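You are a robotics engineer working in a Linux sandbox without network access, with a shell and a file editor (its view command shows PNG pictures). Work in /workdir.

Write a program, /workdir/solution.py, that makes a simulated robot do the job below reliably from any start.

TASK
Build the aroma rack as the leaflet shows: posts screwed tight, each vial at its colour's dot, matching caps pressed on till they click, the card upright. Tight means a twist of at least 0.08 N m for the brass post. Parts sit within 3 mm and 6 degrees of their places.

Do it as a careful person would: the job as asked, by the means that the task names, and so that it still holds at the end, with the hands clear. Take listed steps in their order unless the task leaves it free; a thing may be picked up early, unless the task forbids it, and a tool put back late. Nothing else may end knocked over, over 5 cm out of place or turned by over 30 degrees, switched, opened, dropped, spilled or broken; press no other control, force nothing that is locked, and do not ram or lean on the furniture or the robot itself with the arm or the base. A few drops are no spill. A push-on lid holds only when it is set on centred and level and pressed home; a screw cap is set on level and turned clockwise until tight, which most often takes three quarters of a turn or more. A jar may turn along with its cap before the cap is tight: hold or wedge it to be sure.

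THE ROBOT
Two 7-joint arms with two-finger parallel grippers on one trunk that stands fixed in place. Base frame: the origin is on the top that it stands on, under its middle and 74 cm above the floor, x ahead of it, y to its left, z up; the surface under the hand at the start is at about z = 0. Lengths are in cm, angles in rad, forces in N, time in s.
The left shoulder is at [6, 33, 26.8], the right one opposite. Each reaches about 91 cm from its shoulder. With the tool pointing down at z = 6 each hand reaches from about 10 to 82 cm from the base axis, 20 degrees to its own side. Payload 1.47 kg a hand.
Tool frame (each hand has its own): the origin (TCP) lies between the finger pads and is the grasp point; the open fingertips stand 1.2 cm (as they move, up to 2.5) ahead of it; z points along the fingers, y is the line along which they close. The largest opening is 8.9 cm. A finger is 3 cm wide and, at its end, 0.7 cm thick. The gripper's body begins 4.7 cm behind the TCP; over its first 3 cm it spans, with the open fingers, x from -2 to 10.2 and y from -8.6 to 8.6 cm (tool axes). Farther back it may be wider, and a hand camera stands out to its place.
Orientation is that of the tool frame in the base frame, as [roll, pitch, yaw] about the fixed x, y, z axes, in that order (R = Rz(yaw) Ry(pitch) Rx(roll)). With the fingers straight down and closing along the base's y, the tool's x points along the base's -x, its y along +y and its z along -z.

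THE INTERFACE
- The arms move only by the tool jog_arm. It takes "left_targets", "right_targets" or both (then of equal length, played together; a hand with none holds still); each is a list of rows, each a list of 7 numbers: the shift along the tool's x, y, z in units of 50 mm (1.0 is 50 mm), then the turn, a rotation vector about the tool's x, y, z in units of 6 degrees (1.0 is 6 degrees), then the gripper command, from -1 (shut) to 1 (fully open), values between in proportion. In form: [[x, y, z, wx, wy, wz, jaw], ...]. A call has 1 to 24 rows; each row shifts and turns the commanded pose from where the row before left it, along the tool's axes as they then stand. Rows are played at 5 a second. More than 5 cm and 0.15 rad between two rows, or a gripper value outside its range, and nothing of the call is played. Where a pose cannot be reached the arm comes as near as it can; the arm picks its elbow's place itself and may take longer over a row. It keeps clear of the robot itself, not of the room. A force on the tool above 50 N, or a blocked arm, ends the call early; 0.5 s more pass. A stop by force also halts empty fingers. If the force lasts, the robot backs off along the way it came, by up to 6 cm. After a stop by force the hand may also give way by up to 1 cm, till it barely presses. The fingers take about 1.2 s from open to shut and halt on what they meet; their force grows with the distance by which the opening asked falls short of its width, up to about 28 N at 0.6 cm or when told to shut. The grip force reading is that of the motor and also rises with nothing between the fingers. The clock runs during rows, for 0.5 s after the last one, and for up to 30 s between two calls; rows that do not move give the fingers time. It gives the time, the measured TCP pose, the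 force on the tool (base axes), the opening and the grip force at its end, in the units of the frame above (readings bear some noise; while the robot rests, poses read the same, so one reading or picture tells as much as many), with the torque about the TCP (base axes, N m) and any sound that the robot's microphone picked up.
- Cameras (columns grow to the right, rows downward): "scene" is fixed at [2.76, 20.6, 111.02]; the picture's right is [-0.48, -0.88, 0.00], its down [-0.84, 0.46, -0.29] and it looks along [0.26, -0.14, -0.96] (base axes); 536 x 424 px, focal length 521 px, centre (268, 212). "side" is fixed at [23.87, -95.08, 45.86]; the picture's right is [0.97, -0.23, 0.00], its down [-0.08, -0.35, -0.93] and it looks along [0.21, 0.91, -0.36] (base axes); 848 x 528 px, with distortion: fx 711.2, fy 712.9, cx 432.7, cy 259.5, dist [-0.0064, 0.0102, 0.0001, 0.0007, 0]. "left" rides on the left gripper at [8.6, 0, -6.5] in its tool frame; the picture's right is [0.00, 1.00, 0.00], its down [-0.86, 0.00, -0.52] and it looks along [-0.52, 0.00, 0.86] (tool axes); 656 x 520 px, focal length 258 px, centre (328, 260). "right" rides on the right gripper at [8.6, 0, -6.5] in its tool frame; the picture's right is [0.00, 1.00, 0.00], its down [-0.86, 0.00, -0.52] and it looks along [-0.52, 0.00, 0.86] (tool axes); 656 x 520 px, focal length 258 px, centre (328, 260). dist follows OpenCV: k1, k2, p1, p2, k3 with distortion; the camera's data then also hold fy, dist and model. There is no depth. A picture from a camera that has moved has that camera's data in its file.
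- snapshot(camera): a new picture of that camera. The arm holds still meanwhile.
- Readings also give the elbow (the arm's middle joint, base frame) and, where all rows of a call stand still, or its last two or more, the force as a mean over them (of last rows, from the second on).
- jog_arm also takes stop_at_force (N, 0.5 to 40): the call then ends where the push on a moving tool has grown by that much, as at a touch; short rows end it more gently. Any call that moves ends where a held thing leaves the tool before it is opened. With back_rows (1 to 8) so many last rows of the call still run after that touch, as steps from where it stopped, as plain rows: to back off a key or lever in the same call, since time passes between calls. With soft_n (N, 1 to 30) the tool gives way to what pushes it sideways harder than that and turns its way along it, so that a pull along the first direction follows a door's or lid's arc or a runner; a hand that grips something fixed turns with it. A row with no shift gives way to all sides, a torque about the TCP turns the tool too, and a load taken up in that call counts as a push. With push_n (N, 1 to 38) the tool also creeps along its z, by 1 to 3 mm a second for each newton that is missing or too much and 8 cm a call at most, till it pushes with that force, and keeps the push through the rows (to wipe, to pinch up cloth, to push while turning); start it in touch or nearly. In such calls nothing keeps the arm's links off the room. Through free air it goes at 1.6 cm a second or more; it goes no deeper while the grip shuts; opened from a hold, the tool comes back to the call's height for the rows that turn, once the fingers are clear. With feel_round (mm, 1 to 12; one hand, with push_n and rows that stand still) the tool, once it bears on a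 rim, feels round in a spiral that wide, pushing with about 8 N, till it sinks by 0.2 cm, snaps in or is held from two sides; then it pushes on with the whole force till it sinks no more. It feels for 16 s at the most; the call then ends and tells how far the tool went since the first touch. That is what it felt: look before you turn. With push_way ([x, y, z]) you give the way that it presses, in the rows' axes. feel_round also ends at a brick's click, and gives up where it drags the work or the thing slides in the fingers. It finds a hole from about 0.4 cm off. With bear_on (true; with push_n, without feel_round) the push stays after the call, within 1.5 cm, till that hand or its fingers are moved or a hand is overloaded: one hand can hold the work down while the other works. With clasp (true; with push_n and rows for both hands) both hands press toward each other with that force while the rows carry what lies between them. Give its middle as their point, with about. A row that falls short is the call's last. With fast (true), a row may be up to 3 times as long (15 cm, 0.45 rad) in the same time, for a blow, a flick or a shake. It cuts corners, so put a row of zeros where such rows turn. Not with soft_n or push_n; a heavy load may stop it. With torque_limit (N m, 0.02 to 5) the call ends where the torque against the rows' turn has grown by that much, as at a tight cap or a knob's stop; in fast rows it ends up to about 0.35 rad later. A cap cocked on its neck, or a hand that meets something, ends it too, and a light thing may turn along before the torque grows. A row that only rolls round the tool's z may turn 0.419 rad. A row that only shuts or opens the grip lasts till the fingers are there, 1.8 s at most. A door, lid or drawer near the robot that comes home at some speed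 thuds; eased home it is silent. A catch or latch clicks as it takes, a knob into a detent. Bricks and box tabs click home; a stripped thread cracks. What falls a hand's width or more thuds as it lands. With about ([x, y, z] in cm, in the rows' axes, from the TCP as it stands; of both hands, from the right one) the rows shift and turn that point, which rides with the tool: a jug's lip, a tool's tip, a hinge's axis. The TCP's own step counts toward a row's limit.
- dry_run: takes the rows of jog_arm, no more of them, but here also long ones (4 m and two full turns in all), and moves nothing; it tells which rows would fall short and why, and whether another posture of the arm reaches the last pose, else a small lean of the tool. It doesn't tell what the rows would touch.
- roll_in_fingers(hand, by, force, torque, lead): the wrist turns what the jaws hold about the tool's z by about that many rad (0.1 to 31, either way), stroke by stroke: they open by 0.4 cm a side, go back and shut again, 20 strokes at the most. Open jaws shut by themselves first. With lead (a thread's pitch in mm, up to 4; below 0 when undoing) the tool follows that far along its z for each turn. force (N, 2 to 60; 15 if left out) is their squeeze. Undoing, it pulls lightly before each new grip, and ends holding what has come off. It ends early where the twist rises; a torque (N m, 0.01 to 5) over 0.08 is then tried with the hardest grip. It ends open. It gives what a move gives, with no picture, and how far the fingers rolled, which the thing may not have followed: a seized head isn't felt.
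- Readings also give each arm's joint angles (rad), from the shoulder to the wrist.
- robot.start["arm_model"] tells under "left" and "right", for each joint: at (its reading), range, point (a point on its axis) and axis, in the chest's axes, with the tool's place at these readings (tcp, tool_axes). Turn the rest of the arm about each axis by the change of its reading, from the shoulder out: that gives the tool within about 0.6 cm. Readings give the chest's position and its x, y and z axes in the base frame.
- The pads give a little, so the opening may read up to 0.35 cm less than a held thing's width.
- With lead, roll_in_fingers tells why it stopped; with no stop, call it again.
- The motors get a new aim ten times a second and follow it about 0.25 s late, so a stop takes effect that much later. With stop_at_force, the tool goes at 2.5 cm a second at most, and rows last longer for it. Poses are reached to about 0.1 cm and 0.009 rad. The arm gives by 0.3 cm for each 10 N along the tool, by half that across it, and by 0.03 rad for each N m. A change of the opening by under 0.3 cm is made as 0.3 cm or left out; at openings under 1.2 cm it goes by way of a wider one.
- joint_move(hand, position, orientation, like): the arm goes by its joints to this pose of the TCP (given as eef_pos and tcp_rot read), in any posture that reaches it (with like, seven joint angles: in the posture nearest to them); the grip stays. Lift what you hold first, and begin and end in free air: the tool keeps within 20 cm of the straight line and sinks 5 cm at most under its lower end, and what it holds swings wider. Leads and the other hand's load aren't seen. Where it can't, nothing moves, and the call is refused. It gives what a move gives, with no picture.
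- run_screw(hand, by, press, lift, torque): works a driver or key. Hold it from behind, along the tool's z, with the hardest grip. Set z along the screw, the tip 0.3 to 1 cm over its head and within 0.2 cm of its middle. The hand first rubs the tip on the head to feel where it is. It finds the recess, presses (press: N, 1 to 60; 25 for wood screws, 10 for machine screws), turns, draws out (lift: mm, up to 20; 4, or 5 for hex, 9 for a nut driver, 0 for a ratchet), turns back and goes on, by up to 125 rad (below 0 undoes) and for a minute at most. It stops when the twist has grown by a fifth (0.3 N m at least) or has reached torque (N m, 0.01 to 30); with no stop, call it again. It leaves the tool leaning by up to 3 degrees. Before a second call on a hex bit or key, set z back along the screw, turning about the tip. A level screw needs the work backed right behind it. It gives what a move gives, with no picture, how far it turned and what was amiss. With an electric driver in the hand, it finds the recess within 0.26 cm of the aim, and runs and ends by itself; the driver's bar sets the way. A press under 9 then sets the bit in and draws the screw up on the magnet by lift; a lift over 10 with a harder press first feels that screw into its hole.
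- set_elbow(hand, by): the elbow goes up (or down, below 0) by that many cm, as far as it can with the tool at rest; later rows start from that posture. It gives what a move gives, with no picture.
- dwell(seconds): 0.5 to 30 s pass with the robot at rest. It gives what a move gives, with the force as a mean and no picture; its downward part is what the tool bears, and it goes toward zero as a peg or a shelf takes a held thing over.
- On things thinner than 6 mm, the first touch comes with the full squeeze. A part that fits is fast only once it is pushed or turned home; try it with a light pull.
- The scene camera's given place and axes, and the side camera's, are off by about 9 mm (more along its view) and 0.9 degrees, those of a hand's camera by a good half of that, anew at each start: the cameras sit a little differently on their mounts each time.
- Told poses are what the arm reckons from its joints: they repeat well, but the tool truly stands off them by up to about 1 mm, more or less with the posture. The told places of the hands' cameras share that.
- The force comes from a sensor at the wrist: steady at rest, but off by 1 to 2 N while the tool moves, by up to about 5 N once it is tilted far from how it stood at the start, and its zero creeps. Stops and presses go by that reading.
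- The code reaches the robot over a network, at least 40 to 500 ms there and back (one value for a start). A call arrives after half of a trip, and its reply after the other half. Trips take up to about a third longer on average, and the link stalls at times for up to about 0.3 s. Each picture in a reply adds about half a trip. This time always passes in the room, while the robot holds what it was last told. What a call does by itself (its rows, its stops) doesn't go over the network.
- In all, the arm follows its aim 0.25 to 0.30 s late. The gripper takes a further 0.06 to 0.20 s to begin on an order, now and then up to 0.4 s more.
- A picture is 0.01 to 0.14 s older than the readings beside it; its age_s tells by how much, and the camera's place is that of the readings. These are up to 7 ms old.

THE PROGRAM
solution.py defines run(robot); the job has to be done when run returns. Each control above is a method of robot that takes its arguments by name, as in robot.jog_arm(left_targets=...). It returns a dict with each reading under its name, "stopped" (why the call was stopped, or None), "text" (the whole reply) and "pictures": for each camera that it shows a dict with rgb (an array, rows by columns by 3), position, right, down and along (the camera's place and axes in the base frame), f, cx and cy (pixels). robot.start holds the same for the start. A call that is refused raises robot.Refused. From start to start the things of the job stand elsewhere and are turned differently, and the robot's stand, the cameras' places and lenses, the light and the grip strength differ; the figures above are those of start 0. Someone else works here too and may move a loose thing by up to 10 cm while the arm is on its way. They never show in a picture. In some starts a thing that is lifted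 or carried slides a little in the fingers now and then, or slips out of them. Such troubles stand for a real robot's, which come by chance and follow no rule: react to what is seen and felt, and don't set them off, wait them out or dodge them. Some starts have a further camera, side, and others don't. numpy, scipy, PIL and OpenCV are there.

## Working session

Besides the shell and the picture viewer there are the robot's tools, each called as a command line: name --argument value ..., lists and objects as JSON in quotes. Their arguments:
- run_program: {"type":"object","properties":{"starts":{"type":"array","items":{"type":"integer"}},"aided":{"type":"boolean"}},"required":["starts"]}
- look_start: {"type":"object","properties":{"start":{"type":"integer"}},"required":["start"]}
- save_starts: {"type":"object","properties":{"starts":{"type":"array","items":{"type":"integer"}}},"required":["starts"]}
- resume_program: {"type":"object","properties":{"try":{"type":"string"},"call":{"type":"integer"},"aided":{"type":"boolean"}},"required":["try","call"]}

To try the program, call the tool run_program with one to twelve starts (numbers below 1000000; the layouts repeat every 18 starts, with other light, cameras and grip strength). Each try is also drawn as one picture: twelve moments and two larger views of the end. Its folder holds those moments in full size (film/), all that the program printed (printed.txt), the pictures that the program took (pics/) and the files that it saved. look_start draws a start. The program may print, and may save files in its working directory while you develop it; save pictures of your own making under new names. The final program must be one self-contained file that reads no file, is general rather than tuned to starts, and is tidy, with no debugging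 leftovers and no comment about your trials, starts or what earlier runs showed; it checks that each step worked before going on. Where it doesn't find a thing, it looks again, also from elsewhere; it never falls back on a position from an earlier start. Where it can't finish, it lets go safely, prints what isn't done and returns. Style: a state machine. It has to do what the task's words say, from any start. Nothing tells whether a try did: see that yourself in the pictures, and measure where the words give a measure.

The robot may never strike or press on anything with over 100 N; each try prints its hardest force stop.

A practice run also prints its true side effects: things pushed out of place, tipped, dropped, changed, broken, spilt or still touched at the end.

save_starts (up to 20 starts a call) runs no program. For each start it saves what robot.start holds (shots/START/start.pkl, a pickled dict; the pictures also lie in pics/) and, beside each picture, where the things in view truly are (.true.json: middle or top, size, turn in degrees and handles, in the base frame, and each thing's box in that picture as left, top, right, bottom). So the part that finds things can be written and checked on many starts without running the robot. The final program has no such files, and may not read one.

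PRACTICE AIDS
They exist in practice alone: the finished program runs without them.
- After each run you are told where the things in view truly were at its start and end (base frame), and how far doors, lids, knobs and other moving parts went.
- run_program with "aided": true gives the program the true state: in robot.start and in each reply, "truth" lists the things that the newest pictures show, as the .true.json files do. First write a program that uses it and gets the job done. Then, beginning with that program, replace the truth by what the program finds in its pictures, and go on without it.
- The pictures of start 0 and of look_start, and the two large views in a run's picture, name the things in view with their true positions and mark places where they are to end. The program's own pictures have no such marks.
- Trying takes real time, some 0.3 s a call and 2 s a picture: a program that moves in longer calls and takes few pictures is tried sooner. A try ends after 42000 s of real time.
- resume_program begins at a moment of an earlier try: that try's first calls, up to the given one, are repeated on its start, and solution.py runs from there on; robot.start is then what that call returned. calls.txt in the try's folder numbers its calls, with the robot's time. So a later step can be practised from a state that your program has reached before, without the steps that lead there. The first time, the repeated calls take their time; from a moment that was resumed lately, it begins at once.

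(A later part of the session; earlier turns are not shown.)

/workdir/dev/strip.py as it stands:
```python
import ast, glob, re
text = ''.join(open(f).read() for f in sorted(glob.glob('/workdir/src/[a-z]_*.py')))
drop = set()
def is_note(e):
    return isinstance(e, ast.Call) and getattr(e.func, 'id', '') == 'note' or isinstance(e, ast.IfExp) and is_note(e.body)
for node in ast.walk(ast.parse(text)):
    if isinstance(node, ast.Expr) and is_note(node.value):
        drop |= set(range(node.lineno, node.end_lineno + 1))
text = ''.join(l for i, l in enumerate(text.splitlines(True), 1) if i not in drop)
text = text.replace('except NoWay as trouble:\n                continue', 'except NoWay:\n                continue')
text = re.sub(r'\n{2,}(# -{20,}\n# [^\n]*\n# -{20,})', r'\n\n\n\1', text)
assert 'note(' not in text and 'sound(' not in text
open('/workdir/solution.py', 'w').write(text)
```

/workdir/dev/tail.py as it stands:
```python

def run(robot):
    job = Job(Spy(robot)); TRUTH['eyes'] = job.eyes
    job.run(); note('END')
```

```bash
cd /workdir && md5sum solution.py data/final_079.py && ls runs | tail -5 && wc -l src/*.py && diff -r src data/src_079 | wc -l && cat dev/p25.py
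```

```text
6f1730f99c6ded9291b9443655cb8e2b  solution.py
6f1730f99c6ded9291b9443655cb8e2b  data/final_079.py
082_start600
083_start576
083_start577
083_start578
083_start600
   132 src/a_head.py
   132 src/b_arm.py
   260 src/c_world.py
   188 src/d_plan.py
   151 src/e_body.py
   253 src/f_see.py
   541 src/g_find.py
   246 src/h_eyes.py
   417 src/i_grip.py
   271 src/j_hands.py
   181 src/k_fit.py
   255 src/z_job.py
  3027 total
145

class Probe(Job):
    plans = None
    def lose(self, why):
        h, b = self.hands, self.body
        at = h.held_pose(); h.release(at); b.rest(1.0); b.back_off(h.hand)
        self.part.last, self.part.pose = middle_of(self.part, at), None
        note('SABOTAGE', why, self.part.name)
        raise Lost(self.part, why)
    def take(self):
        h, b, part = self.hands, self.body, self.part
        todo = self.plans.get(part.kind)
        if self.seat is None or not todo or todo[0] != 'cock' or tilt(part.pose) > 0.05:
            return Job.take(self)
        todo.pop(0)
        h.approach(part, self.carry); hand = h.hand
        h.width = b.set_jaw(hand, 0.0)
        b.load[hand] = (part, inverse(b.tool(hand)) @ h.origin)
        depth = HOLDER_DEPTHS[part.kind]; rise, lean = (1.1, 16) if part.kind == 'vial' else (0.35, 17)
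        mouth = h.origin[:3, 3] + depth * EZ
        b.go(hand, shifted(b.aim[hand], rise * EZ), speed=3)
        across = b.aim[hand][:3, 1]
        options = [swung(b.aim[hand], mouth, s * lean * DEG * across) for s in (1, -1)]
        goal = max(options, key=lambda t: np.min(b.planner.hand_gaps(t[None], 4.0, [part])))
        b.move(hand, goal, speed=2, stop_at_force=8)
        b.move(hand, shifted(b.aim[hand], -0.3 * h.held_pose()[:3, 2]), speed=0.5, stop_at_force=2)
        self.lose('cocked')
    def insert(self):
        h, b, part = self.hands, self.body, self.part
        todo = self.plans.get(part.kind); hand = h.hand
        if not todo or todo[0] == 'cock':
            return Job.insert(self)
        what = todo.pop(0)
        if what == 'crooked':
            pinch = pose(1.5 * EZ)
            b.load[hand] = part, pinch @ pose(rotation=turn(EY * 13 * DEG)) @ inverse(pinch) @ b.load[hand][1]
            note('SABOTAGE crooked', part.name)
            return Job.insert(self)
        self.fitter.insert(self.seat)
        b.go(hand, shifted(b.aim[hand], 1.3 * EZ), speed=3)
        mouth = (self.world.base.pose @ self.seat)[:3, 3] + (HOLE_DEPTH - 0.45) * EZ
        b.move(hand, swung(b.aim[hand], mouth, 5 * DEG * b.aim[hand][:3, 1]), speed=2, stop_at_force=6)
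        b.move(hand, shifted(b.aim[hand], -0.5 * EZ), speed=0.5, stop_at_force=2)
        self.lose('short')
    def choose(self):
        if sum(v.done for v in self.world.vials) >= 2 or max(self.tries[v] for v in self.world.vials) > 14: return self.stop
        return Job.choose(self)

def run(robot):
    job = Probe(Spy(robot)); TRUTH['eyes'] = job.eyes
    job.plans = {'vial': ['cock', 'short'] + ['crooked'] * (int(robot.start['right_eef_pos'][0] * 100) % 2)}
    job.run(); note('END')
```

```bash
cd /workdir && diff -ru data/src_079 src; cat dev/build.sh
```

```text
diff -ru data/src_079/c_world.py src/c_world.py
--- data/src_079/c_world.py	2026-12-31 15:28:08.770068052 +0000
+++ src/c_world.py	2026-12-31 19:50:48.315010280 +0000
@@ -133,13 +133,14 @@
 
 
 class Part:
-    """One part of the kit; pose is None while its place is unknown."""
+    """One part of the kit; while its place is unknown, pose is None and the arms keep off its hideouts."""
 
     def __init__(self, kind, colour=None, number=None):
         self.kind, self.colour, self.pose = kind, colour, None
         self.name = " ".join(str(word) for word in (colour, kind, number) if word)
         self.last = self.seat = None
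         self.done = self.doubted = False
+        self.hideouts = []
 
     def unseat(self):
         self.seat, self.done, self.doubted = None, False, True
@@ -249,6 +250,11 @@
         leaflet = Solid(pose(np.array([24.7, -38.5, 13.25]) + slope @ (4, 0, 0), slope), (4.2, 22, 15.6))
         return self.walls() + self.around_board([box((12, 150, 6), 39, -49, 30), leaflet, box((16, 44, 12), 32, -38.5)])
 
-    def things(self, without=()):
-        return self.feet + self.holders() + [s for part in self.parts if part not in without for s in part.solids()]
+    def hideouts(self, part, last):
+        """Solids around where a part that has gone missing may still stand: its last place and its seats."""
+        seats = [] if part is self.base else [apply(self.base.pose, seat[:3, 3]) for seat in self.free_seats(part)]
+        return [cylinder(3.0, HEIGHTS[part.kind] + 1, *place[:2], float(self.floor(place))) for place in [last, *seats]]
 
+    def things(self, without=()):
+        return self.feet + self.holders() + [solid for part in self.parts if part not in without
+                                             for solid in part.solids() or part.hideouts]
diff -ru data/src_079/g_find.py src/g_find.py
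--- data/src_079/g_find.py	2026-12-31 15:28:08.770118732 +0000
+++ src/g_find.py	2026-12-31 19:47:56.406854526 +0000
@@ -9,6 +9,8 @@
 # Steps along, up and about a fallen part from which it is fitted again.
 RESTARTS = np.array([(x, 0, z, 0, lean, 0) for x, z, lean in (
     (0, 0, 0), (0.6, 0, 0), (-0.6, 0, 0), (0, 0.6, 0), (0, -0.6, 0), (0, 0, 0.25), (0, 0, -0.25))], float)
+# Steps along and about its own axes from which a vial that stands aslant is fitted again.
+NUDGES = np.array([(0, 0, z, *lean) for z in (0, 1, -1) for lean in 0.2 * np.array([0 * EX, EX, -EX, EY, -EY])])
 # Heights of the card's middle dot with slopes of its row of dots in degrees: as it lies, and as it stands or leans.
 DOT_ROWS = [(height, 0) for height in (0.3, 1.4, 3.4, 6.0, 9.0, 12.5)] + [
     (floor + CARD_DOTS[2, 2] * math.sin(slope * DEG), slope) for floor in (0.5, 2.7) for slope in (90, 70, 45)]
@@ -101,8 +103,16 @@
     return apply(frame, EZ * HEIGHTS[part.kind] / 2)
 
 
+def painted_middle(part):
+    return EZ * sum(PAINTED[part.kind][1:]) / 2
+
+
+def is_aslant(frame):
+    return abs(frame[2, 2]) < math.cos(4 * DEG)
+
+
 def is_fallen(part):
-    return part.kind in PAINTED and abs(part.pose[2, 2]) < 0.97
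+    return part.kind in PAINTED and is_aslant(part.pose)
 
 
 def nearest_views(views, point, count, hiders=()):
@@ -115,9 +125,9 @@
 
 
 def fit_lying(outline, frame, middle, views, reaches, hiders=(), rise=0.3, lean=0.15):
-    """Fits a round part that lies on its side, or leans on a low edge."""
-    pivot = flat_pose(*middle, heading(frame[:3, 2]))
-    return fit(outline, frame, views, np.array([0.6, 0.6, rise, 1e-3, lean, 0.25]), reaches, pivot, hiders)
+    """Fits a round part that lies on its side or leans."""
+    pivot, sway = flat_pose(*middle, heading(frame[:3, 2])), 1e-3 + lean * frame[2, 2] ** 2
+    return fit(outline, frame, views, np.array([0.6, 0.6, rise, sway, lean, 0.25]), reaches, pivot, hiders)
 
 
 def colour_share(part, frame, views, hiders=(), colour=None):
@@ -431,7 +441,7 @@
     if part.kind == "vial":
         probes.append(("speckled", 0.6, [(x - middle, y) for x in FILLING for y in (-0.5, 0.5)]))
     axes = np.array([level(yaw * DEG) * math.cos(lean * DEG) + EZ * math.sin(lean * DEG)
-                     for lean in (0, 15, -15, 30, -30, 48, -48) for yaw in range(0, 360, 12)])
+                     for lean in symmetric(0, 15, 30, 48) for yaw in range(0, 360, 12)])
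     centres = spot + np.mgrid[-1.2:1.3:0.3, -1.2:1.3:0.3, -0.5:0.6:0.5].reshape(3, -1).T
     ends = centres[:, None, None] + np.array([[-middle], [high - middle]]) * axes[:, None]
     hover = (ends[..., 2] - world.floor(ends)).min(-1) - radius * np.hypot(axes[:, 0], axes[:, 1])
@@ -465,7 +475,7 @@
 
 def best_fallen(part, starts, views, world, hiders):
     """Fits a fallen part from several guesses, at rest on the floor and free, and keeps the pose that explains most."""
-    outline, centre = OUTLINES["open cap" if part.kind == "cap" else part.kind], EZ * sum(PAINTED[part.kind][1:]) / 2
+    outline, centre = OUTLINES["open cap" if part.kind == "cap" else part.kind], painted_middle(part)
 
     def fits(frame):
         options = [(rested(part, frame, world), 0.04)] + [(frame, 0.3)] * (len(views) > 1)
@@ -497,11 +507,32 @@
     return frames
 
 
+def find_propped(vial, views, world, top):
+    """Poses at which a vial may stand aslant: stuck in a cup or in the rail, or propped on something.
+
+    It is fitted from many guesses about each spot of its colour, then twice more from around the best pose so far.
+    """
+    hiders, neck, doubt, frames = world.things([vial]), pose(BAND[1] * EZ), doubt_of(0.6, 0.6, 0.15, 1e-3), []
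+    axes = [EZ] + [turn(lean * DEG * level(yaw * DEG)) @ EZ for lean in (18, 40) for yaw in range(0, 360, 60)]
+    for spot in colour_spots(vial, views, world, top, np.arange(5.7, 9))[:3]:
+        near = nearest_views(views, spot, 4)
+        if len(near) < 2:
+            continue
+        starts = [axis_pose(spot + rise * EZ - sum(BAND) / 2 * axis, axis) for axis in axes for rise in (-1, 0, 1)]
+        for reaches in (WIDE[3:], NEAR, NEAR):
+            fits = [fit(OUTLINES["vial"], start, near, doubt, reaches, start @ neck, hiders) for start in starts]
+            best = fits[np.argmax([merit(vial, frame, near, hiders, by_colour=True) for frame in fits])]
+            starts = [best @ neck @ twist(step) @ inverse(neck) for step in NUDGES]
+        frames.append(best)
+    return [frame for frame in frames if is_aslant(frame)]
+
+
 def allot(parts, frames, views, world):
     """Gives each part the pose that suits it best, if any does; no two parts share a place."""
     hiders = world.things(parts)
-    options = [(merit(part, frame, nearest_views(views, middle_of(part, frame), 4, hiders), hiders, by_colour=True),
-                part, frame) for part in parts for frame in frames]
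+    near = [nearest_views(views, apply(frame, painted_middle(parts[0])), 4, hiders) for frame in frames]
+    options = [(merit(part, frame, seen_in, hiders, by_colour=True), part, frame)
+               for part in parts for frame, seen_in in zip(frames, near)]
     found = {}
     for score, part, frame in sorted(options, key=lambda option: -option[0]):
         apart = all(length(middle_of(part, frame) - middle_of(other, found[other][1])) > 1.4 for other in found)
diff -ru data/src_079/h_eyes.py src/h_eyes.py
--- data/src_079/h_eyes.py	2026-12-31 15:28:08.770163252 +0000
+++ src/h_eyes.py	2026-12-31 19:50:48.315111030 +0000
@@ -120,6 +120,8 @@
             axis = unit(np.cross(EZ, axis))
         for _ in range(2):
             views += self.look_at(middle_of(part), views, [part], axis if fallen else None)
+        if fallen and len(views) > 1 and part.kind == "vial" and not is_lying(part.pose):
+            return self.detect([part], views, middle_of(part))
         if fallen and views:
             part.pose = best_fallen(part, [part.pose], views, self.world, self.world.things([part]))
         self.review(views, [part])
@@ -211,6 +213,8 @@
             for group in [parts] if kind == "post" else [[part] for part in parts]:
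                 if fallen and (kind == "post" or found.get(group[0], (0,))[0] < 0.55):
                     frames += find_fallen(group, views, world, top)
+                if fallen and kind == "vial" and found.get(group[0], (0,))[0] < CLEAR:
+                    frames += find_propped(group[0], views, world, top)
             for part, (score, frame) in (allot(parts, frames, views, world) if fallen else found).items():
                 note("detect", part.name, score, frame[:3, 3], part=part, frame=frame) if score < 0.55 or len(parts) == 1 else None
                 world.place(part, frame if score > SURE else None)
@@ -222,6 +226,8 @@
         last, views = part.last if part.pose is None else middle_of(part), []
         if last is not None:
             last = np.array([*last[:2], 1.5])
+            hands = np.vstack([place_spheres(self.body.tool(hand), hand_spheres(OPEN)) for hand in HANDS])
+            part.hideouts = [solid for solid in self.world.hideouts(part, last) if clearance([solid], hands) > 0.5]
             for distances in ((26, 30), (26, 30), (23, 28, 33)):
                 views += self.look_at(last, views, [part], distances=distances)
                 if len(views) > 1 and self.detect([part], views, last):
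diff -ru data/src_079/i_grip.py src/i_grip.py
--- data/src_079/i_grip.py	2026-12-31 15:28:08.770178252 +0000
+++ src/i_grip.py	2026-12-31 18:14:16.751041934 +0000
@@ -243,6 +243,15 @@
         return [(cost, frame) for cost, frame in places
                 if is_new(frame) and self.room_for(part, frame[None], 1.0)[0] > 0.3]
 
+    def refuge(self, part, carry):
+        """The way down to a free place for a round part that is held as in the carry; None if there is none."""
+        if part.kind not in PAINTED:
+            return None
+        places = self.couches if is_lying(carry.pick.frame) else self.stands
+        ways = self.open_ways(part, places(part, middle_of(part)), carry.grip)
+        way = self.best_way(carry.hand, ways, carry.grip.opening) if ways else None
+        return way if way and way.cost < np.inf else None
+
     def bed_costs(self, frames):
         """How ill each pose suits the base: it has to lie wholly on the board, clear of things and in easy reach."""
         corners = place_spheres(frames, sphere_grid((-19, 19), (-3.9, 3.9), (0,), 0))[..., :3]
diff -ru data/src_079/j_hands.py src/j_hands.py
--- data/src_079/j_hands.py	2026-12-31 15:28:08.770141562 +0000
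+++ src/j_hands.py	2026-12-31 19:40:20.458893983 +0000
@@ -94,6 +94,7 @@
         """Shuts the fingers on the part and raises it clear of the things around.
 
         Where the arm gives way along the line of closing, the part stood off its supposed place by that much.
+        A vial that stands only a little aslant may stick in the rail, so it is drawn out along its axis.
         """
         body, part, hand, grip = self.body, self.part, self.hand, self.carry.grip
         aimed = body.tool(hand)
@@ -105,7 +106,8 @@
         self.origin = shifted(self.origin, given * aimed[:3, 1])
         body.load[hand], self.score = (part, inverse(body.tool(hand)) @ self.origin), 0.0
         self.check_load(SHUT_DOUBT)
-        body.go(hand, shifted(body.aim[hand], 2.5 * EZ), speed=4, settle=0)
+        threaded = part.kind == "vial" and is_aslant(self.origin) and tilt(self.origin) < 12 * DEG
+        body.go(hand, shifted(body.aim[hand], 5.5 * self.origin[:3, 2] if threaded else 2.5 * EZ), speed=4, settle=0)
         body.back_off(hand)
         self.check_load()
 
@@ -200,6 +202,14 @@
         self.set_down(self.carry.pick, self.origin, entry)
 
     def put_aside(self):
+        """Sets the held part down on a free place, where it can be taken again even if it topples."""
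+        self.feel_load()
+        way = self.grips.refuge(self.part, self.carry)
+        if way is None:
+            raise Trouble(f"there is no free place for the {self.part.name}")
+        self.set_down(way, way.frame)
+
+    def put_down(self):
         """Lowers the held part where the hand is until it bears on something, and lets go."""
         body, hand = self.body, self.hand
         if body.retreat[hand] is None:
diff -ru data/src_079/z_job.py src/z_job.py
--- data/src_079/z_job.py	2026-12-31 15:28:08.770208732 +0000
+++ src/z_job.py	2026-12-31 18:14:16.751430494 +0000
@@ -188,7 +188,7 @@
         return self.choose
 
     def recover(self):
-        """Gets the hand out of the way, with a held part put back where it came from."""
+        """Gets the hand out of the way; a held part is put back, else aside, else down where it is."""
         if self.world.dots is None:
             self.tries["survey"] += 1
             return self.survey if self.tries["survey"] < 3 else self.stop
@@ -203,7 +203,7 @@
         if self.tries["recover"] > RECOVERIES:
             return self.stop
         if self.hands.is_holding:
-            return self.put_aside if self.failed == self.put_back else self.put_back
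+            return {self.put_back: self.put_aside, self.put_aside: self.put_down}.get(self.failed, self.put_back)
         self.hands.withdraw()
         return self.choose
 
@@ -213,6 +213,11 @@
 
     def put_aside(self):
         self.hands.put_aside()
+        self.part.doubted = True
+        return self.choose
+
+    def put_down(self):
+        self.hands.put_down()
         self.hands.withdraw()
         return self.choose
 
@@ -235,11 +240,11 @@
     def stop(self):
         """Lets go of what is held, takes the hands clear and tells what is not done."""
         hands = self.hands
-        steps = [lambda: hands.is_holding and hands.put_back(), lambda: hands.is_holding and hands.put_aside(),
-                 hands.withdraw, lambda: self.body.park("left"), lambda: self.body.park("right")]
-        for step in steps:
+        releases = [hands.put_back, hands.put_aside, hands.put_down]
+        for step in [*releases, hands.withdraw, lambda: self.body.park("left"), lambda: self.body.park("right")]:
             try:
-                step()
+                if hands.is_holding or step not in releases:
+                    step()
             except Trouble as trouble:
                 print(f"While stopping: {trouble}.")
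         missing = [part.name for part in self.world.parts if not part.done]
#!/bin/bash
# build.sh dev | final | file
cd /workdir; cat src/[a-z]_*.py dev/note.py > dev/lib.py
if [ "$1" = final ]; then python dev/strip.py; elif [ "$1" = dev ]; then cat dev/lib.py dev/tail.py > solution.py; else cat dev/lib.py $1 > solution.py; fi
python -c "import ast;ast.parse(open('solution.py').read())"
```

```bash
cd /workdir && cat > /tmp/chk.py <<'E'
import sys
print('ok')
E
dev/build.sh dev/p25.py && md5sum solution.py
```

```text
12304e7b62ed3d4094df96a78e08ebcd  solution.py
```

run_program --starts '[600,576,577,578]' --aided true

```text
start 600: the program crashed; ended at 898 s after 380 calls; force stops 0; side effects: aroma cherry is still touched; picture: runs/084_start600/film.png
truly, at the start (base frame, cm): aroma rack base middle [12.0, -1.0, 2.4], turned -92.0 degrees; holed rail middle [45.8, -5.1, 1.3], turned -160.0 degrees; cherry vial middle [26.8, 18.1, 5.8], turned -89.0 degrees; lemon vial middle [23.6, 25.1, 5.8], turned -89.0 degrees; mint vial middle [33.8, 18.2, 5.8], turned -89.0 degrees; violet vial middle [16.6, 25.0, 5.8], turned -89.0 degrees; pepper vial middle [30.6, 25.2, 5.8], turned -89.0 degrees; key card middle [39.7, -34.7, 5.4], turned -89.0 degrees; brass post middle [19.3, 18.0, 3.7], turned -89.0 degrees; brass post middle [22.6, -33.9, 1.7], turned 136.0 degrees; red vial cap middle [25.2, -43.6, 1.8], turned -53.0 degrees; yellow vial cap middle [26.1, -25.9, 1.8], turned 0.0 degrees; green vial cap middle [33.6, -41.7, 1.8], turned 127.0 degrees; purple vial cap middle [34.1, -31.8, 1.8], turned -89.0 degrees; black vial cap middle [-5.0, -32.4, 0.9], turned -50.0 degrees; aroma rack leaflet middle [57.7, -46.8, 13.3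], turned -90.0 degrees
truly, at the end (base frame, cm): aroma rack base middle [24.8, -5.1, 2.6], turned -110.0 degrees; holed rail middle [26.4, -1.5, 7.8], turned 70.0 degrees; cherry vial middle [29.5, 6.7, 8.2], turned 172.0 degrees; lemon vial middle [23.6, 25.1, 5.8], turned -89.0 degrees; mint vial middle [33.8, 18.3, 5.8], turned -89.0 degrees; violet vial middle [16.6, 25.0, 5.8], turned -89.0 degrees; pepper vial middle [30.6, 25.2, 5.8], turned -89.0 degrees; key card middle [39.7, -34.7, 5.4], turned -89.0 degrees; brass post middle [30.8, 10.3, 5.9], turned -71.0 degrees; brass post middle [22.1, -13.3, 5.9], turned 126.0 degrees; red vial cap middle [25.2, -43.6, 1.8], turned -53.0 degrees; yellow vial cap middle [26.1, -25.9, 1.8], turned 0.0 degrees; green vial cap middle [33.6, -41.7, 1.8], turned 127.0 degrees; purple vial cap middle [34.1, -31.7, 1.8], turned -89.0 degrees; black vial cap middle [-5.0, -32.4, 0.9], turned -50.0 degrees; beige work board middle [29.7, -6.8, 1.6], turned -89.0 degrees
Traceback (most recent call last):
  File "solution.py", line 3126, in run
    job.run(); note('END')
    ~~~~~~~^^
  File "solution.py", line 2798, in run
    state = state()
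  File "solution.py", line 3115, in insert
    mouth = (self.world.base.pose @ self.seat)[:3, 3] + (HOLE_DEPTH - 0.45) * EZ
                                                         ^^^^^^^^^^
NameError: name 'HOLE_DEPTH' is not defined. Did you mean: 'HOLDER_DEPTHS'?

start 576: the program crashed; ended at 817 s after 335 calls; force stops 0; side effects: aroma cherry is still touched; picture: runs/084_start576/film.png
truly, at the start (base frame, cm): aroma rack base middle [22.7, 6.3, 2.6], turned 86.0 degrees; holed rail middle [43.6, 14.7, 1.4], turned 56.0 degrees; cherry vial middle [32.0, 32.9, 5.8], turned -91.0 degrees; lemon vial middle [29.2, 39.9, 5.8], turned -91.0 degrees; mint vial middle [39.0, 32.7, 5.8], turned -91.0 degrees; violet vial middle [22.2, 40.1, 5.8], turned -91.0 degrees; pepper vial middle [36.2, 39.8, 5.8], turned -91.0 degrees; key card middle [43.0, -20.3, 5.4], turned -91.0 degrees; brass post middle [19.1, 32.6, 1.7], turned 119.0 degrees; brass post middle [23.6, -17.0, 3.7], turned -91.0 degrees; red vial cap middle [26.2, -29.2, 1.8], turned 84.0 degrees; yellow vial cap middle [31.0, -19.2, 1.8], turned 133.0 degrees; green vial cap middle [35.4, -26.7, 1.8], turned -6.0 degrees; purple vial cap middle [40.0, -14.9, 1.8], turned 88.0 degrees; black vial cap middle [23.0, -22.4, 1.8], turned 154.0 degrees; beige work board middle [34.1, 7.8, 1.6], turned -91.0 degrees
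truly, at the end (base frame, cm): aroma rack base middle [23.3, 7.7, 2.6], turned 89.0 degrees; holed rail middle [22.8, 3.8, 7.8], turned 89.0 degrees; cherry vial middle [22.7, -5.0, 8.3], turned -135.0 degrees; lemon vial middle [29.2, 39.9, 5.8], turned -91.0 degrees; mint vial middle [39.0, 32.7, 5.8], turned -91.0 degrees; violet vial middle [22.2, 40.1, 5.8], turned -91.0 degrees; pepper vial middle [36.2, 39.8, 5.8], turned -91.0 degrees; key card middle [43.0, -20.3, 5.4], turned -91.0 degrees; brass post middle [23.2, 16.3, 5.9], turned -69.0 degrees; brass post middle [22.6, -8.8, 5.9], turned -25.0 degrees; red vial cap middle [26.2, -29.2, 1.8], turned 84.0 degrees; yellow vial cap middle [31.0, -19.2, 1.8], turned 133.0 degrees; green vial cap middle [35.4, -26.7, 1.8], turned -6.0 degrees; purple vial cap middle [40.0, -14.9, 1.8], turned 88.0 degrees; black vial cap middle [23.0, -22.4, 1.8], turned 154.0 degrees; beige work board middle [34.1, 7.8, 1.6], turned -91.0 degrees
Traceback (most recent call last):
  File "solution.py", line 3126, in run
    job.run(); note('END')
    ~~~~~~~^^
  File "solution.py", line 2798, in run
    state = state()
  File "solution.py", line 3115, in insert
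    mouth = (self.world.base.pose @ self.seat)[:3, 3] + (HOLE_DEPTH - 0.45) * EZ
                                                         ^^^^^^^^^^
NameError: name 'HOLE_DEPTH' is not defined. Did you mean: 'HOLDER_DEPTHS'?

start 577: the program crashed; ended at 955 s after 361 calls; force stops 0; side effects: aroma cherry is still touched; picture: runs/084_start577/film.png
truly, at the start (base frame, cm): aroma rack base middle [15.1, 0.4, 2.6], turned 98.0 degrees; holed rail middle [44.7, 11.6, 1.4], turned -44.0 degrees; cherry vial middle [27.1, 26.3, 5.8], turned -91.0 degrees; lemon vial middle [24.2, 33.4, 5.8], turned -91.0 degrees; mint vial middle [34.1, 26.3, 5.8], turned -91.0 degrees; violet vial middle [17.2, 33.4, 5.8], turned -91.0 degrees; pepper vial middle [31.2, 33.3, 5.8], turned -91.0 degrees; key card middle [38.5, -26.8, 5.4], turned -91.0 degrees; brass post middle [9.7, 24.0, 0.8], turned 116.0 degrees; brass post middle [9.0, -21.3, 0.8], turned -86.0 degrees; red vial cap middle [22.9, -32.0, 1.8], turned 49.0 degrees; yellow vial cap middle [26.6, -23.7, 1.8], turned -91.0 degrees; green vial cap middle [30.5, -30.7, 1.8], turned -91.0 degrees; purple vial cap middle [33.1, -23.7, 1.8], turned -91.0 degrees; black vial cap middle [17.5, -35.0, 1.8], turned 111.0 degrees; beige work board middle [29.3, 1.3, 1.6], turned -91.0 degrees
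truly, at the end (base frame, cm): aroma rack base middle [28.4, 1.3, 2.6], turned 99.0 degrees; holed rail middle [28.8, -2.7, 7.8], turned 99.0 degrees; cherry vial middle [30.3, -11.4, 8.3], turned -111.0 degrees; lemon vial middle [24.2, 33.4, 5.8], turned -91.0 degrees; mint vial middle [34.1, 26.3, 5.8], turned -91.0 degrees; violet vial middle [17.2, 33.4, 5.8], turned -91.0 degrees; pepper vial middle [31.2, 33.3, 5.8], turned -91.0 degrees; key card middle [38.5, -26.8, 5.4], turned -91.0 degrees; brass post middle [30.8, -15.2, 5.9], turned 149.0 degrees; brass post middle [26.7, 9.7, 5.9], turned -9.0 degrees; red vial cap middle [22.9, -32.0, 1.8], turned 49.0 degrees; yellow vial cap middle [26.6, -23.7, 1.8], turned -91.0 degrees; green vial cap middle [30.5, -30.7, 1.8], turned -91.0 degrees; purple vial cap middle [33.1, -23.7, 1.8], turned -91.0 degrees; black vial cap middle [17.5, -35.0, 1.8], turned 111.0 degrees; beige work board middle [29.3, 1.3, 1.6], turned -91.0 degrees
Traceback (most recent call last):
  File "solution.py", line 3126, in run
    job.run(); note('END')
    ~~~~~~~^^
  File "solution.py", line 2798, in run
    state = state()
  File "solution.py", line 3115, in insert
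    mouth = (self.world.base.pose @ self.seat)[:3, 3] + (HOLE_DEPTH - 0.45) * EZ
                                                         ^^^^^^^^^^
NameError: name 'HOLE_DEPTH' is not defined. Did you mean: 'HOLDER_DEPTHS'?

start 578: the program crashed; ended at 709 s after 297 calls; force stops 0; side effects: aroma cherry is still touched; picture: runs/084_start578/film.png
truly, at the start (base frame, cm): aroma rack base middle [20.4, 2.2, 2.6], turned -90.0 degrees; holed rail middle [42.2, -9.0, 1.4], turned 178.0 degrees; cherry vial middle [28.2, 27.2, 5.8], turned -90.0 degrees; lemon vial middle [25.2, 34.2, 5.8], turned -90.0 degrees; mint vial middle [35.2, 27.2, 5.8], turned -90.0 degrees; violet vial middle [18.2, 34.2, 5.8], turned -90.0 degrees; pepper vial middle [32.2, 34.2, 5.8], turned -90.0 degrees; key card middle [40.2, -25.8, 5.4], turned -90.0 degrees; brass post middle [12.4, 23.0, 0.8], turned -87.0 degrees; brass post middle [16.3, -24.1, 1.7], turned -144.0 degrees; red vial cap middle [25.2, -29.8, 1.8], turned -90.0 degrees; yellow vial cap middle [27.6, -24.3, 1.8], turned 103.0 degrees; green vial cap middle [37.0, -27.5, 1.8], turned -33.0 degrees; purple vial cap middle [34.7, -22.8, 1.8], turned -90.0 degrees; black vial cap middle [23.3, -34.0, 1.8], turned 88.0 degrees; beige work board middle [30.7, 2.2, 1.6], turned -90.0 degrees
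truly, at the end (base frame, cm): aroma rack base middle [20.3, 2.0, 2.6], turned -90.0 degrees; holed rail middle [20.6, 5.9, 7.8], turned -90.0 degrees; cherry vial middle [20.5, 14.8, 8.3], turned -87.0 degrees; lemon vial middle [25.2, 34.2, 5.8], turned -90.0 degrees; mint vial middle [35.2, 27.2, 5.8], turned -90.0 degrees; violet vial middle [18.2, 34.2, 5.8], turned -90.0 degrees; pepper vial middle [32.2, 34.2, 5.8], turned -90.0 degrees; key card middle [40.2, -25.8, 5.4], turned -90.0 degrees; brass post middle [20.6, -6.6, 5.9], turned -86.0 degrees; brass post middle [20.5, 18.6, 5.9], turned 168.0 degrees; red vial cap middle [25.2, -29.8, 1.8], turned -90.0 degrees; yellow vial cap middle [27.6, -24.3, 1.8], turned 103.0 degrees; green vial cap middle [37.0, -27.5, 1.8], turned -33.0 degrees; purple vial cap middle [34.7, -22.8, 1.8], turned -90.0 degrees; black vial cap middle [23.3, -34.0, 1.8], turned 88.0 degrees; beige work board middle [30.7, 2.2, 1.6], turned -90.0 degrees
Traceback (most recent call last):
  File "solution.py", line 3126, in run
    job.run(); note('END')
    ~~~~~~~^^
  File "solution.py", line 2798, in run
    state = state()
  File "solution.py", line 3115, in insert
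    mouth = (self.world.base.pose @ self.seat)[:3, 3] + (HOLE_DEPTH - 0.45) * EZ
                                                         ^^^^^^^^^^
NameError: name 'HOLE_DEPTH' is not defined. Did you mean: 'HOLDER_DEPTHS'?
```

```bash
cd /workdir && cp data/final_079.py solution.py && md5sum solution.py && for d in runs/084_*; do echo "== $d"; grep -E "SABOTAGE|TROUBLE|detect|END" $d/log.txt | cut -c1-170 | head -30; tail -3 $d/printed.txt | cut -c1-250; done
```

```text
6f1730f99c6ded9291b9443655cb8e2b  solution.py
== runs/084_start576
[304 757s p86] SABOTAGE cocked red vial 
[304 757s p86] TROUBLE take the red vial cocked 
[310 768s p88] detect red vial 0.70 [32.1  32.72  1.96] | err [-0.04 -0.    0.05] tilt 16 est 15.0
[316 778s p90] detect red vial 0.74 [32.04 32.66  2.01] | err [-0.08 -0.02  0.09] tilt 16 est 15.2
    mouth = (self.world.base.pose @ self.seat)[:3, 3] + (HOLE_DEPTH - 0.45) * EZ
                                                         ^^^^^^^^^^
NameError: name 'HOLE_DEPTH' is not defined. Did you mean: 'HOLDER_DEPTHS'?
== runs/084_start577
[78 152s p23] detect post 2 0.51 [  8.82 -23.9    0.21] | err [0.1  0.08 0.14] tilt 90 est 74.9
[224 566s p62] TROUBLE set_down the post 2 did not stay where it was set 
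[231 579s p64] detect post 2 0.89 [43.26  4.53  1.74] | err [ 0.06 -0.03  0.05] tilt 90 est 89.7
[237 590s p66] detect post 2 0.87 [41.67  9.81  1.78] | err [ 0.06 -0.04  0.06] tilt 90 est 90.4
[329 884s p89] SABOTAGE cocked red vial 
[329 884s p89] TROUBLE take the red vial cocked 
[335 894s p91] detect red vial 0.87 [27.18 26.6   1.92] | err [ 0.09 -0.03 -0.01] tilt 16 est 16.0
[341 907s p93] detect red vial 0.78 [27.21 26.56  1.98] | err [ 0.11 -0.05  0.05] tilt 16 est 15.8
    mouth = (self.world.base.pose @ self.seat)[:3, 3] + (HOLE_DEPTH - 0.45) * EZ
                                                         ^^^^^^^^^^
NameError: name 'HOLE_DEPTH' is not defined. Did you mean: 'HOLDER_DEPTHS'?
== runs/084_start578
[270 660s p74] TROUBLE take the right hand was stopped: out of reach 
[276 668s p76] detect red vial 0.71 [28.51 26.92  1.99] | err [ 0.11 -0.1   0.07] tilt 15 est 15.4
    mouth = (self.world.base.pose @ self.seat)[:3, 3] + (HOLE_DEPTH - 0.45) * EZ
                                                         ^^^^^^^^^^
NameError: name 'HOLE_DEPTH' is not defined. Did you mean: 'HOLDER_DEPTHS'?
== runs/084_start600
[67 120s p20] detect yellow cap 0.49 [ 25.77 -25.92   0.91] | err [-0.33 -0.02  0.04] tilt 0 est 0.1
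[67 120s p20] detect red cap 0.48 [ 24.78 -43.67   0.91] | err [-0.42 -0.08  0.03] tilt 0 est 0.5
[67 120s p20] detect purple cap 0.45 [ 33.7  -31.65   0.89] | err [-0.4   0.15  0.01] tilt 0 est 0.2
[67 120s p20] detect green cap 0.45 [ 33.09 -41.82   0.93] | err [-0.5  -0.12  0.06] tilt 0 est 0.6
[67 120s p20] detect black cap 0.26 [12.72 -5.83  2.97] | err [17.72 26.57  3.  ] tilt 0 est 0.2
[67 120s p20] detect post 2 0.55 [ 20.26 -36.09   1.71] | err [-0.4  -0.18 -0.01] tilt 90 est 90.4
[74 161s p22] detect black cap 0.86 [ -5.15 -33.17   0.  ] | err [-0.15 -0.76  0.03] tilt 0 est 0.4
[280 704s p76] TROUBLE insert the rail does not go down to its place 
[348 830s p92] SABOTAGE cocked red vial 
[348 830s p92] TROUBLE take the red vial cocked 
[354 841s p94] detect red vial 0.75 [26.44 18.19  2.04] | err [-0.08  0.02  0.1 ] tilt 15 est 15.9
[360 854s p96] detect red vial 0.65 [26.45 18.07  1.78] | err [-0.04 -0.01 -0.16] tilt 15 est 16.1
    mouth = (self.world.base.pose @ self.seat)[:3, 3] + (HOLE_DEPTH - 0.45) * EZ
                                                         ^^^^^^^^^^
NameError: name 'HOLE_DEPTH' is not defined. Did you mean: 'HOLDER_DEPTHS'?
```

```bash
cd /workdir && sed -n 1,132p src/a_head.py | grep -nE "^[A-Z_, ]+ =" | cut -c1-170; grep -nE "^[A-Z_, ]+ =" src/c_world.py | cut -c1-170; python -c "import pyflakes; print('pyflakes')"; cat dev/unused.py; grep -n "HOLE\|mouth" dev/p24.py
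```

```text
15:HANDS = ("left", "right")
16:OTHER = {"left": "right", "right": "left"}
17:EX, EY, EZ = np.eye(3)
18:DEG = math.pi / 180
8:BOARD = np.array([32.0, 80.0, 0.9])
9:BOARD_TOP = BOARD[2]
10:BOARD_CUPS = [(-2.5, 25), (-5.5, 32), (4.5, 25), (-12.5, 32), (1.5, 32)]
11:BOARD_RINGS = [(-10.4, 25), (-10.4, -25)]
12:BOARD_CARD_STAND = (9.5, -28)
13:CUP_RADIUS, CUP_HEIGHT, RING_RADIUS, RING_HEIGHT = 1.72, 2.2, 1.33, 1.0
14:CARD_STAND = np.array([1.5, 6.0, 1.2])
16:BASE = np.array([38.0, 7.8, 2.2])
17:RAIL = np.array([28.0, 4.0, 0.9])
18:CARD = np.array([7.0, 0.3, 9.0])
20:CARD_DOTS, CARD_DOT_RADIUS = np.array([(2.13, CARD[1] / 2, 6.6 - 1.1 * row) for row in range(5)]), 0.4
21:HOLES = 4.4 * np.arange(-2, 3)
22:HOLE_RADIUS, PIN_HOLE_RADIUS, PIN_HOLE_X = 1.275, 0.42, 12.6
23:ROW_X, ROW_Y, DOT_Y, DOT_Z = -4.0, 0.3, -2.81, 2.265
24:DOT_RADIUS, DOT_RIM_RADIUS, POCKET_DEPTH = 0.65, 0.87, 1.0
25:STUD_RADIUS, STUD_HEIGHT = 0.3, 1.0
26:SLOT_X, HOLDER = 14.38, np.array([7.96, 1.18, 1.18])
27:POST_RADIUS, POST_SHOULDER, PIN_RADIUS, PIN_TOP, POST_LENGTH = 0.79, 4.2, 0.385, 5.2, 5.6
28:VIAL_RADIUS, BAND, STOPPER_RADIUS, STOPPER, VIAL_LENGTH = 1.21, (6.28, 8.48), 0.96, (8.65, 9.6), 9.7
29:CAP_RADIUS, CAP_BORE, CAP_RIM, CAP_HEIGHT, CAP_SEAT = 1.33, 1.0, 1.74, 1.85, 8.58
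30:HEIGHTS = {"base": BASE[2], "rail": RAIL[2], "card": CARD[2], "post": POST_LENGTH, "vial": VIAL_LENGTH,
32:COLOURS = ("red", "yellow", "green", "purple", "black")
115:SHAPES = {
123:COVERS = {
130:MAST = [cylinder(5.2, 5.5), cylinder(4.2, 10), box((20, 6.4, 3.8), -2.5, 0, 9.4),
import ast,re,collections
s=open('/workdir/solution.py').read(); t=ast.parse(s)
words=collections.Counter(re.findall(r'[A-Za-z_]\w*',s))
for n in ast.walk(t):
    names=[]
    if isinstance(n,(ast.FunctionDef,ast.ClassDef)): names=[n.name]
    elif isinstance(n,(ast.Import,ast.ImportFrom)): names=[a.asname or a.name for a in n.names]
    elif isinstance(n,ast.Attribute) and isinstance(n.ctx,ast.Store): names=[n.attr]
    elif isinstance(n,ast.Name) and isinstance(n.ctx,ast.Store) and n.id.isupper(): names=[n.id]
    for x in names:
        if words[x]<2 and not x.startswith('__'): print('unused',x)
for f in ast.walk(t):
    if isinstance(f,ast.FunctionDef):
        st={n.id for n in ast.walk(f) if isinstance(n,ast.Name) and isinstance(n.ctx,ast.Store)}|{a.arg for a in f.args.args}
        ld={n.id for n in ast.walk(f) if isinstance(n,ast.Name) and isinstance(n.ctx,ast.Load)}
        for x in st-ld-{'_','self'}: print('local',f.name,x)
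20:        mouth = h.origin[:3, 3] + depth * EZ
23:        options = [swung(b.aim[hand], mouth, s * lean * DEG * across) for s in (1, -1)]
41:        mouth = (self.world.base.pose @ self.seat)[:3, 3] + (HOLE_DEPTH - 0.45) * EZ
42:        b.move(hand, swung(b.aim[hand], mouth, 5 * DEG * b.aim[hand][:3, 1]), speed=2, stop_at_force=6)Traceback (most recent call last):
  File "<string>", line 1, in <module>
    import pyflakes; print('pyflakes')
    ^^^^^^^^^^^^^^^
ModuleNotFoundError: No module named 'pyflakes'
```

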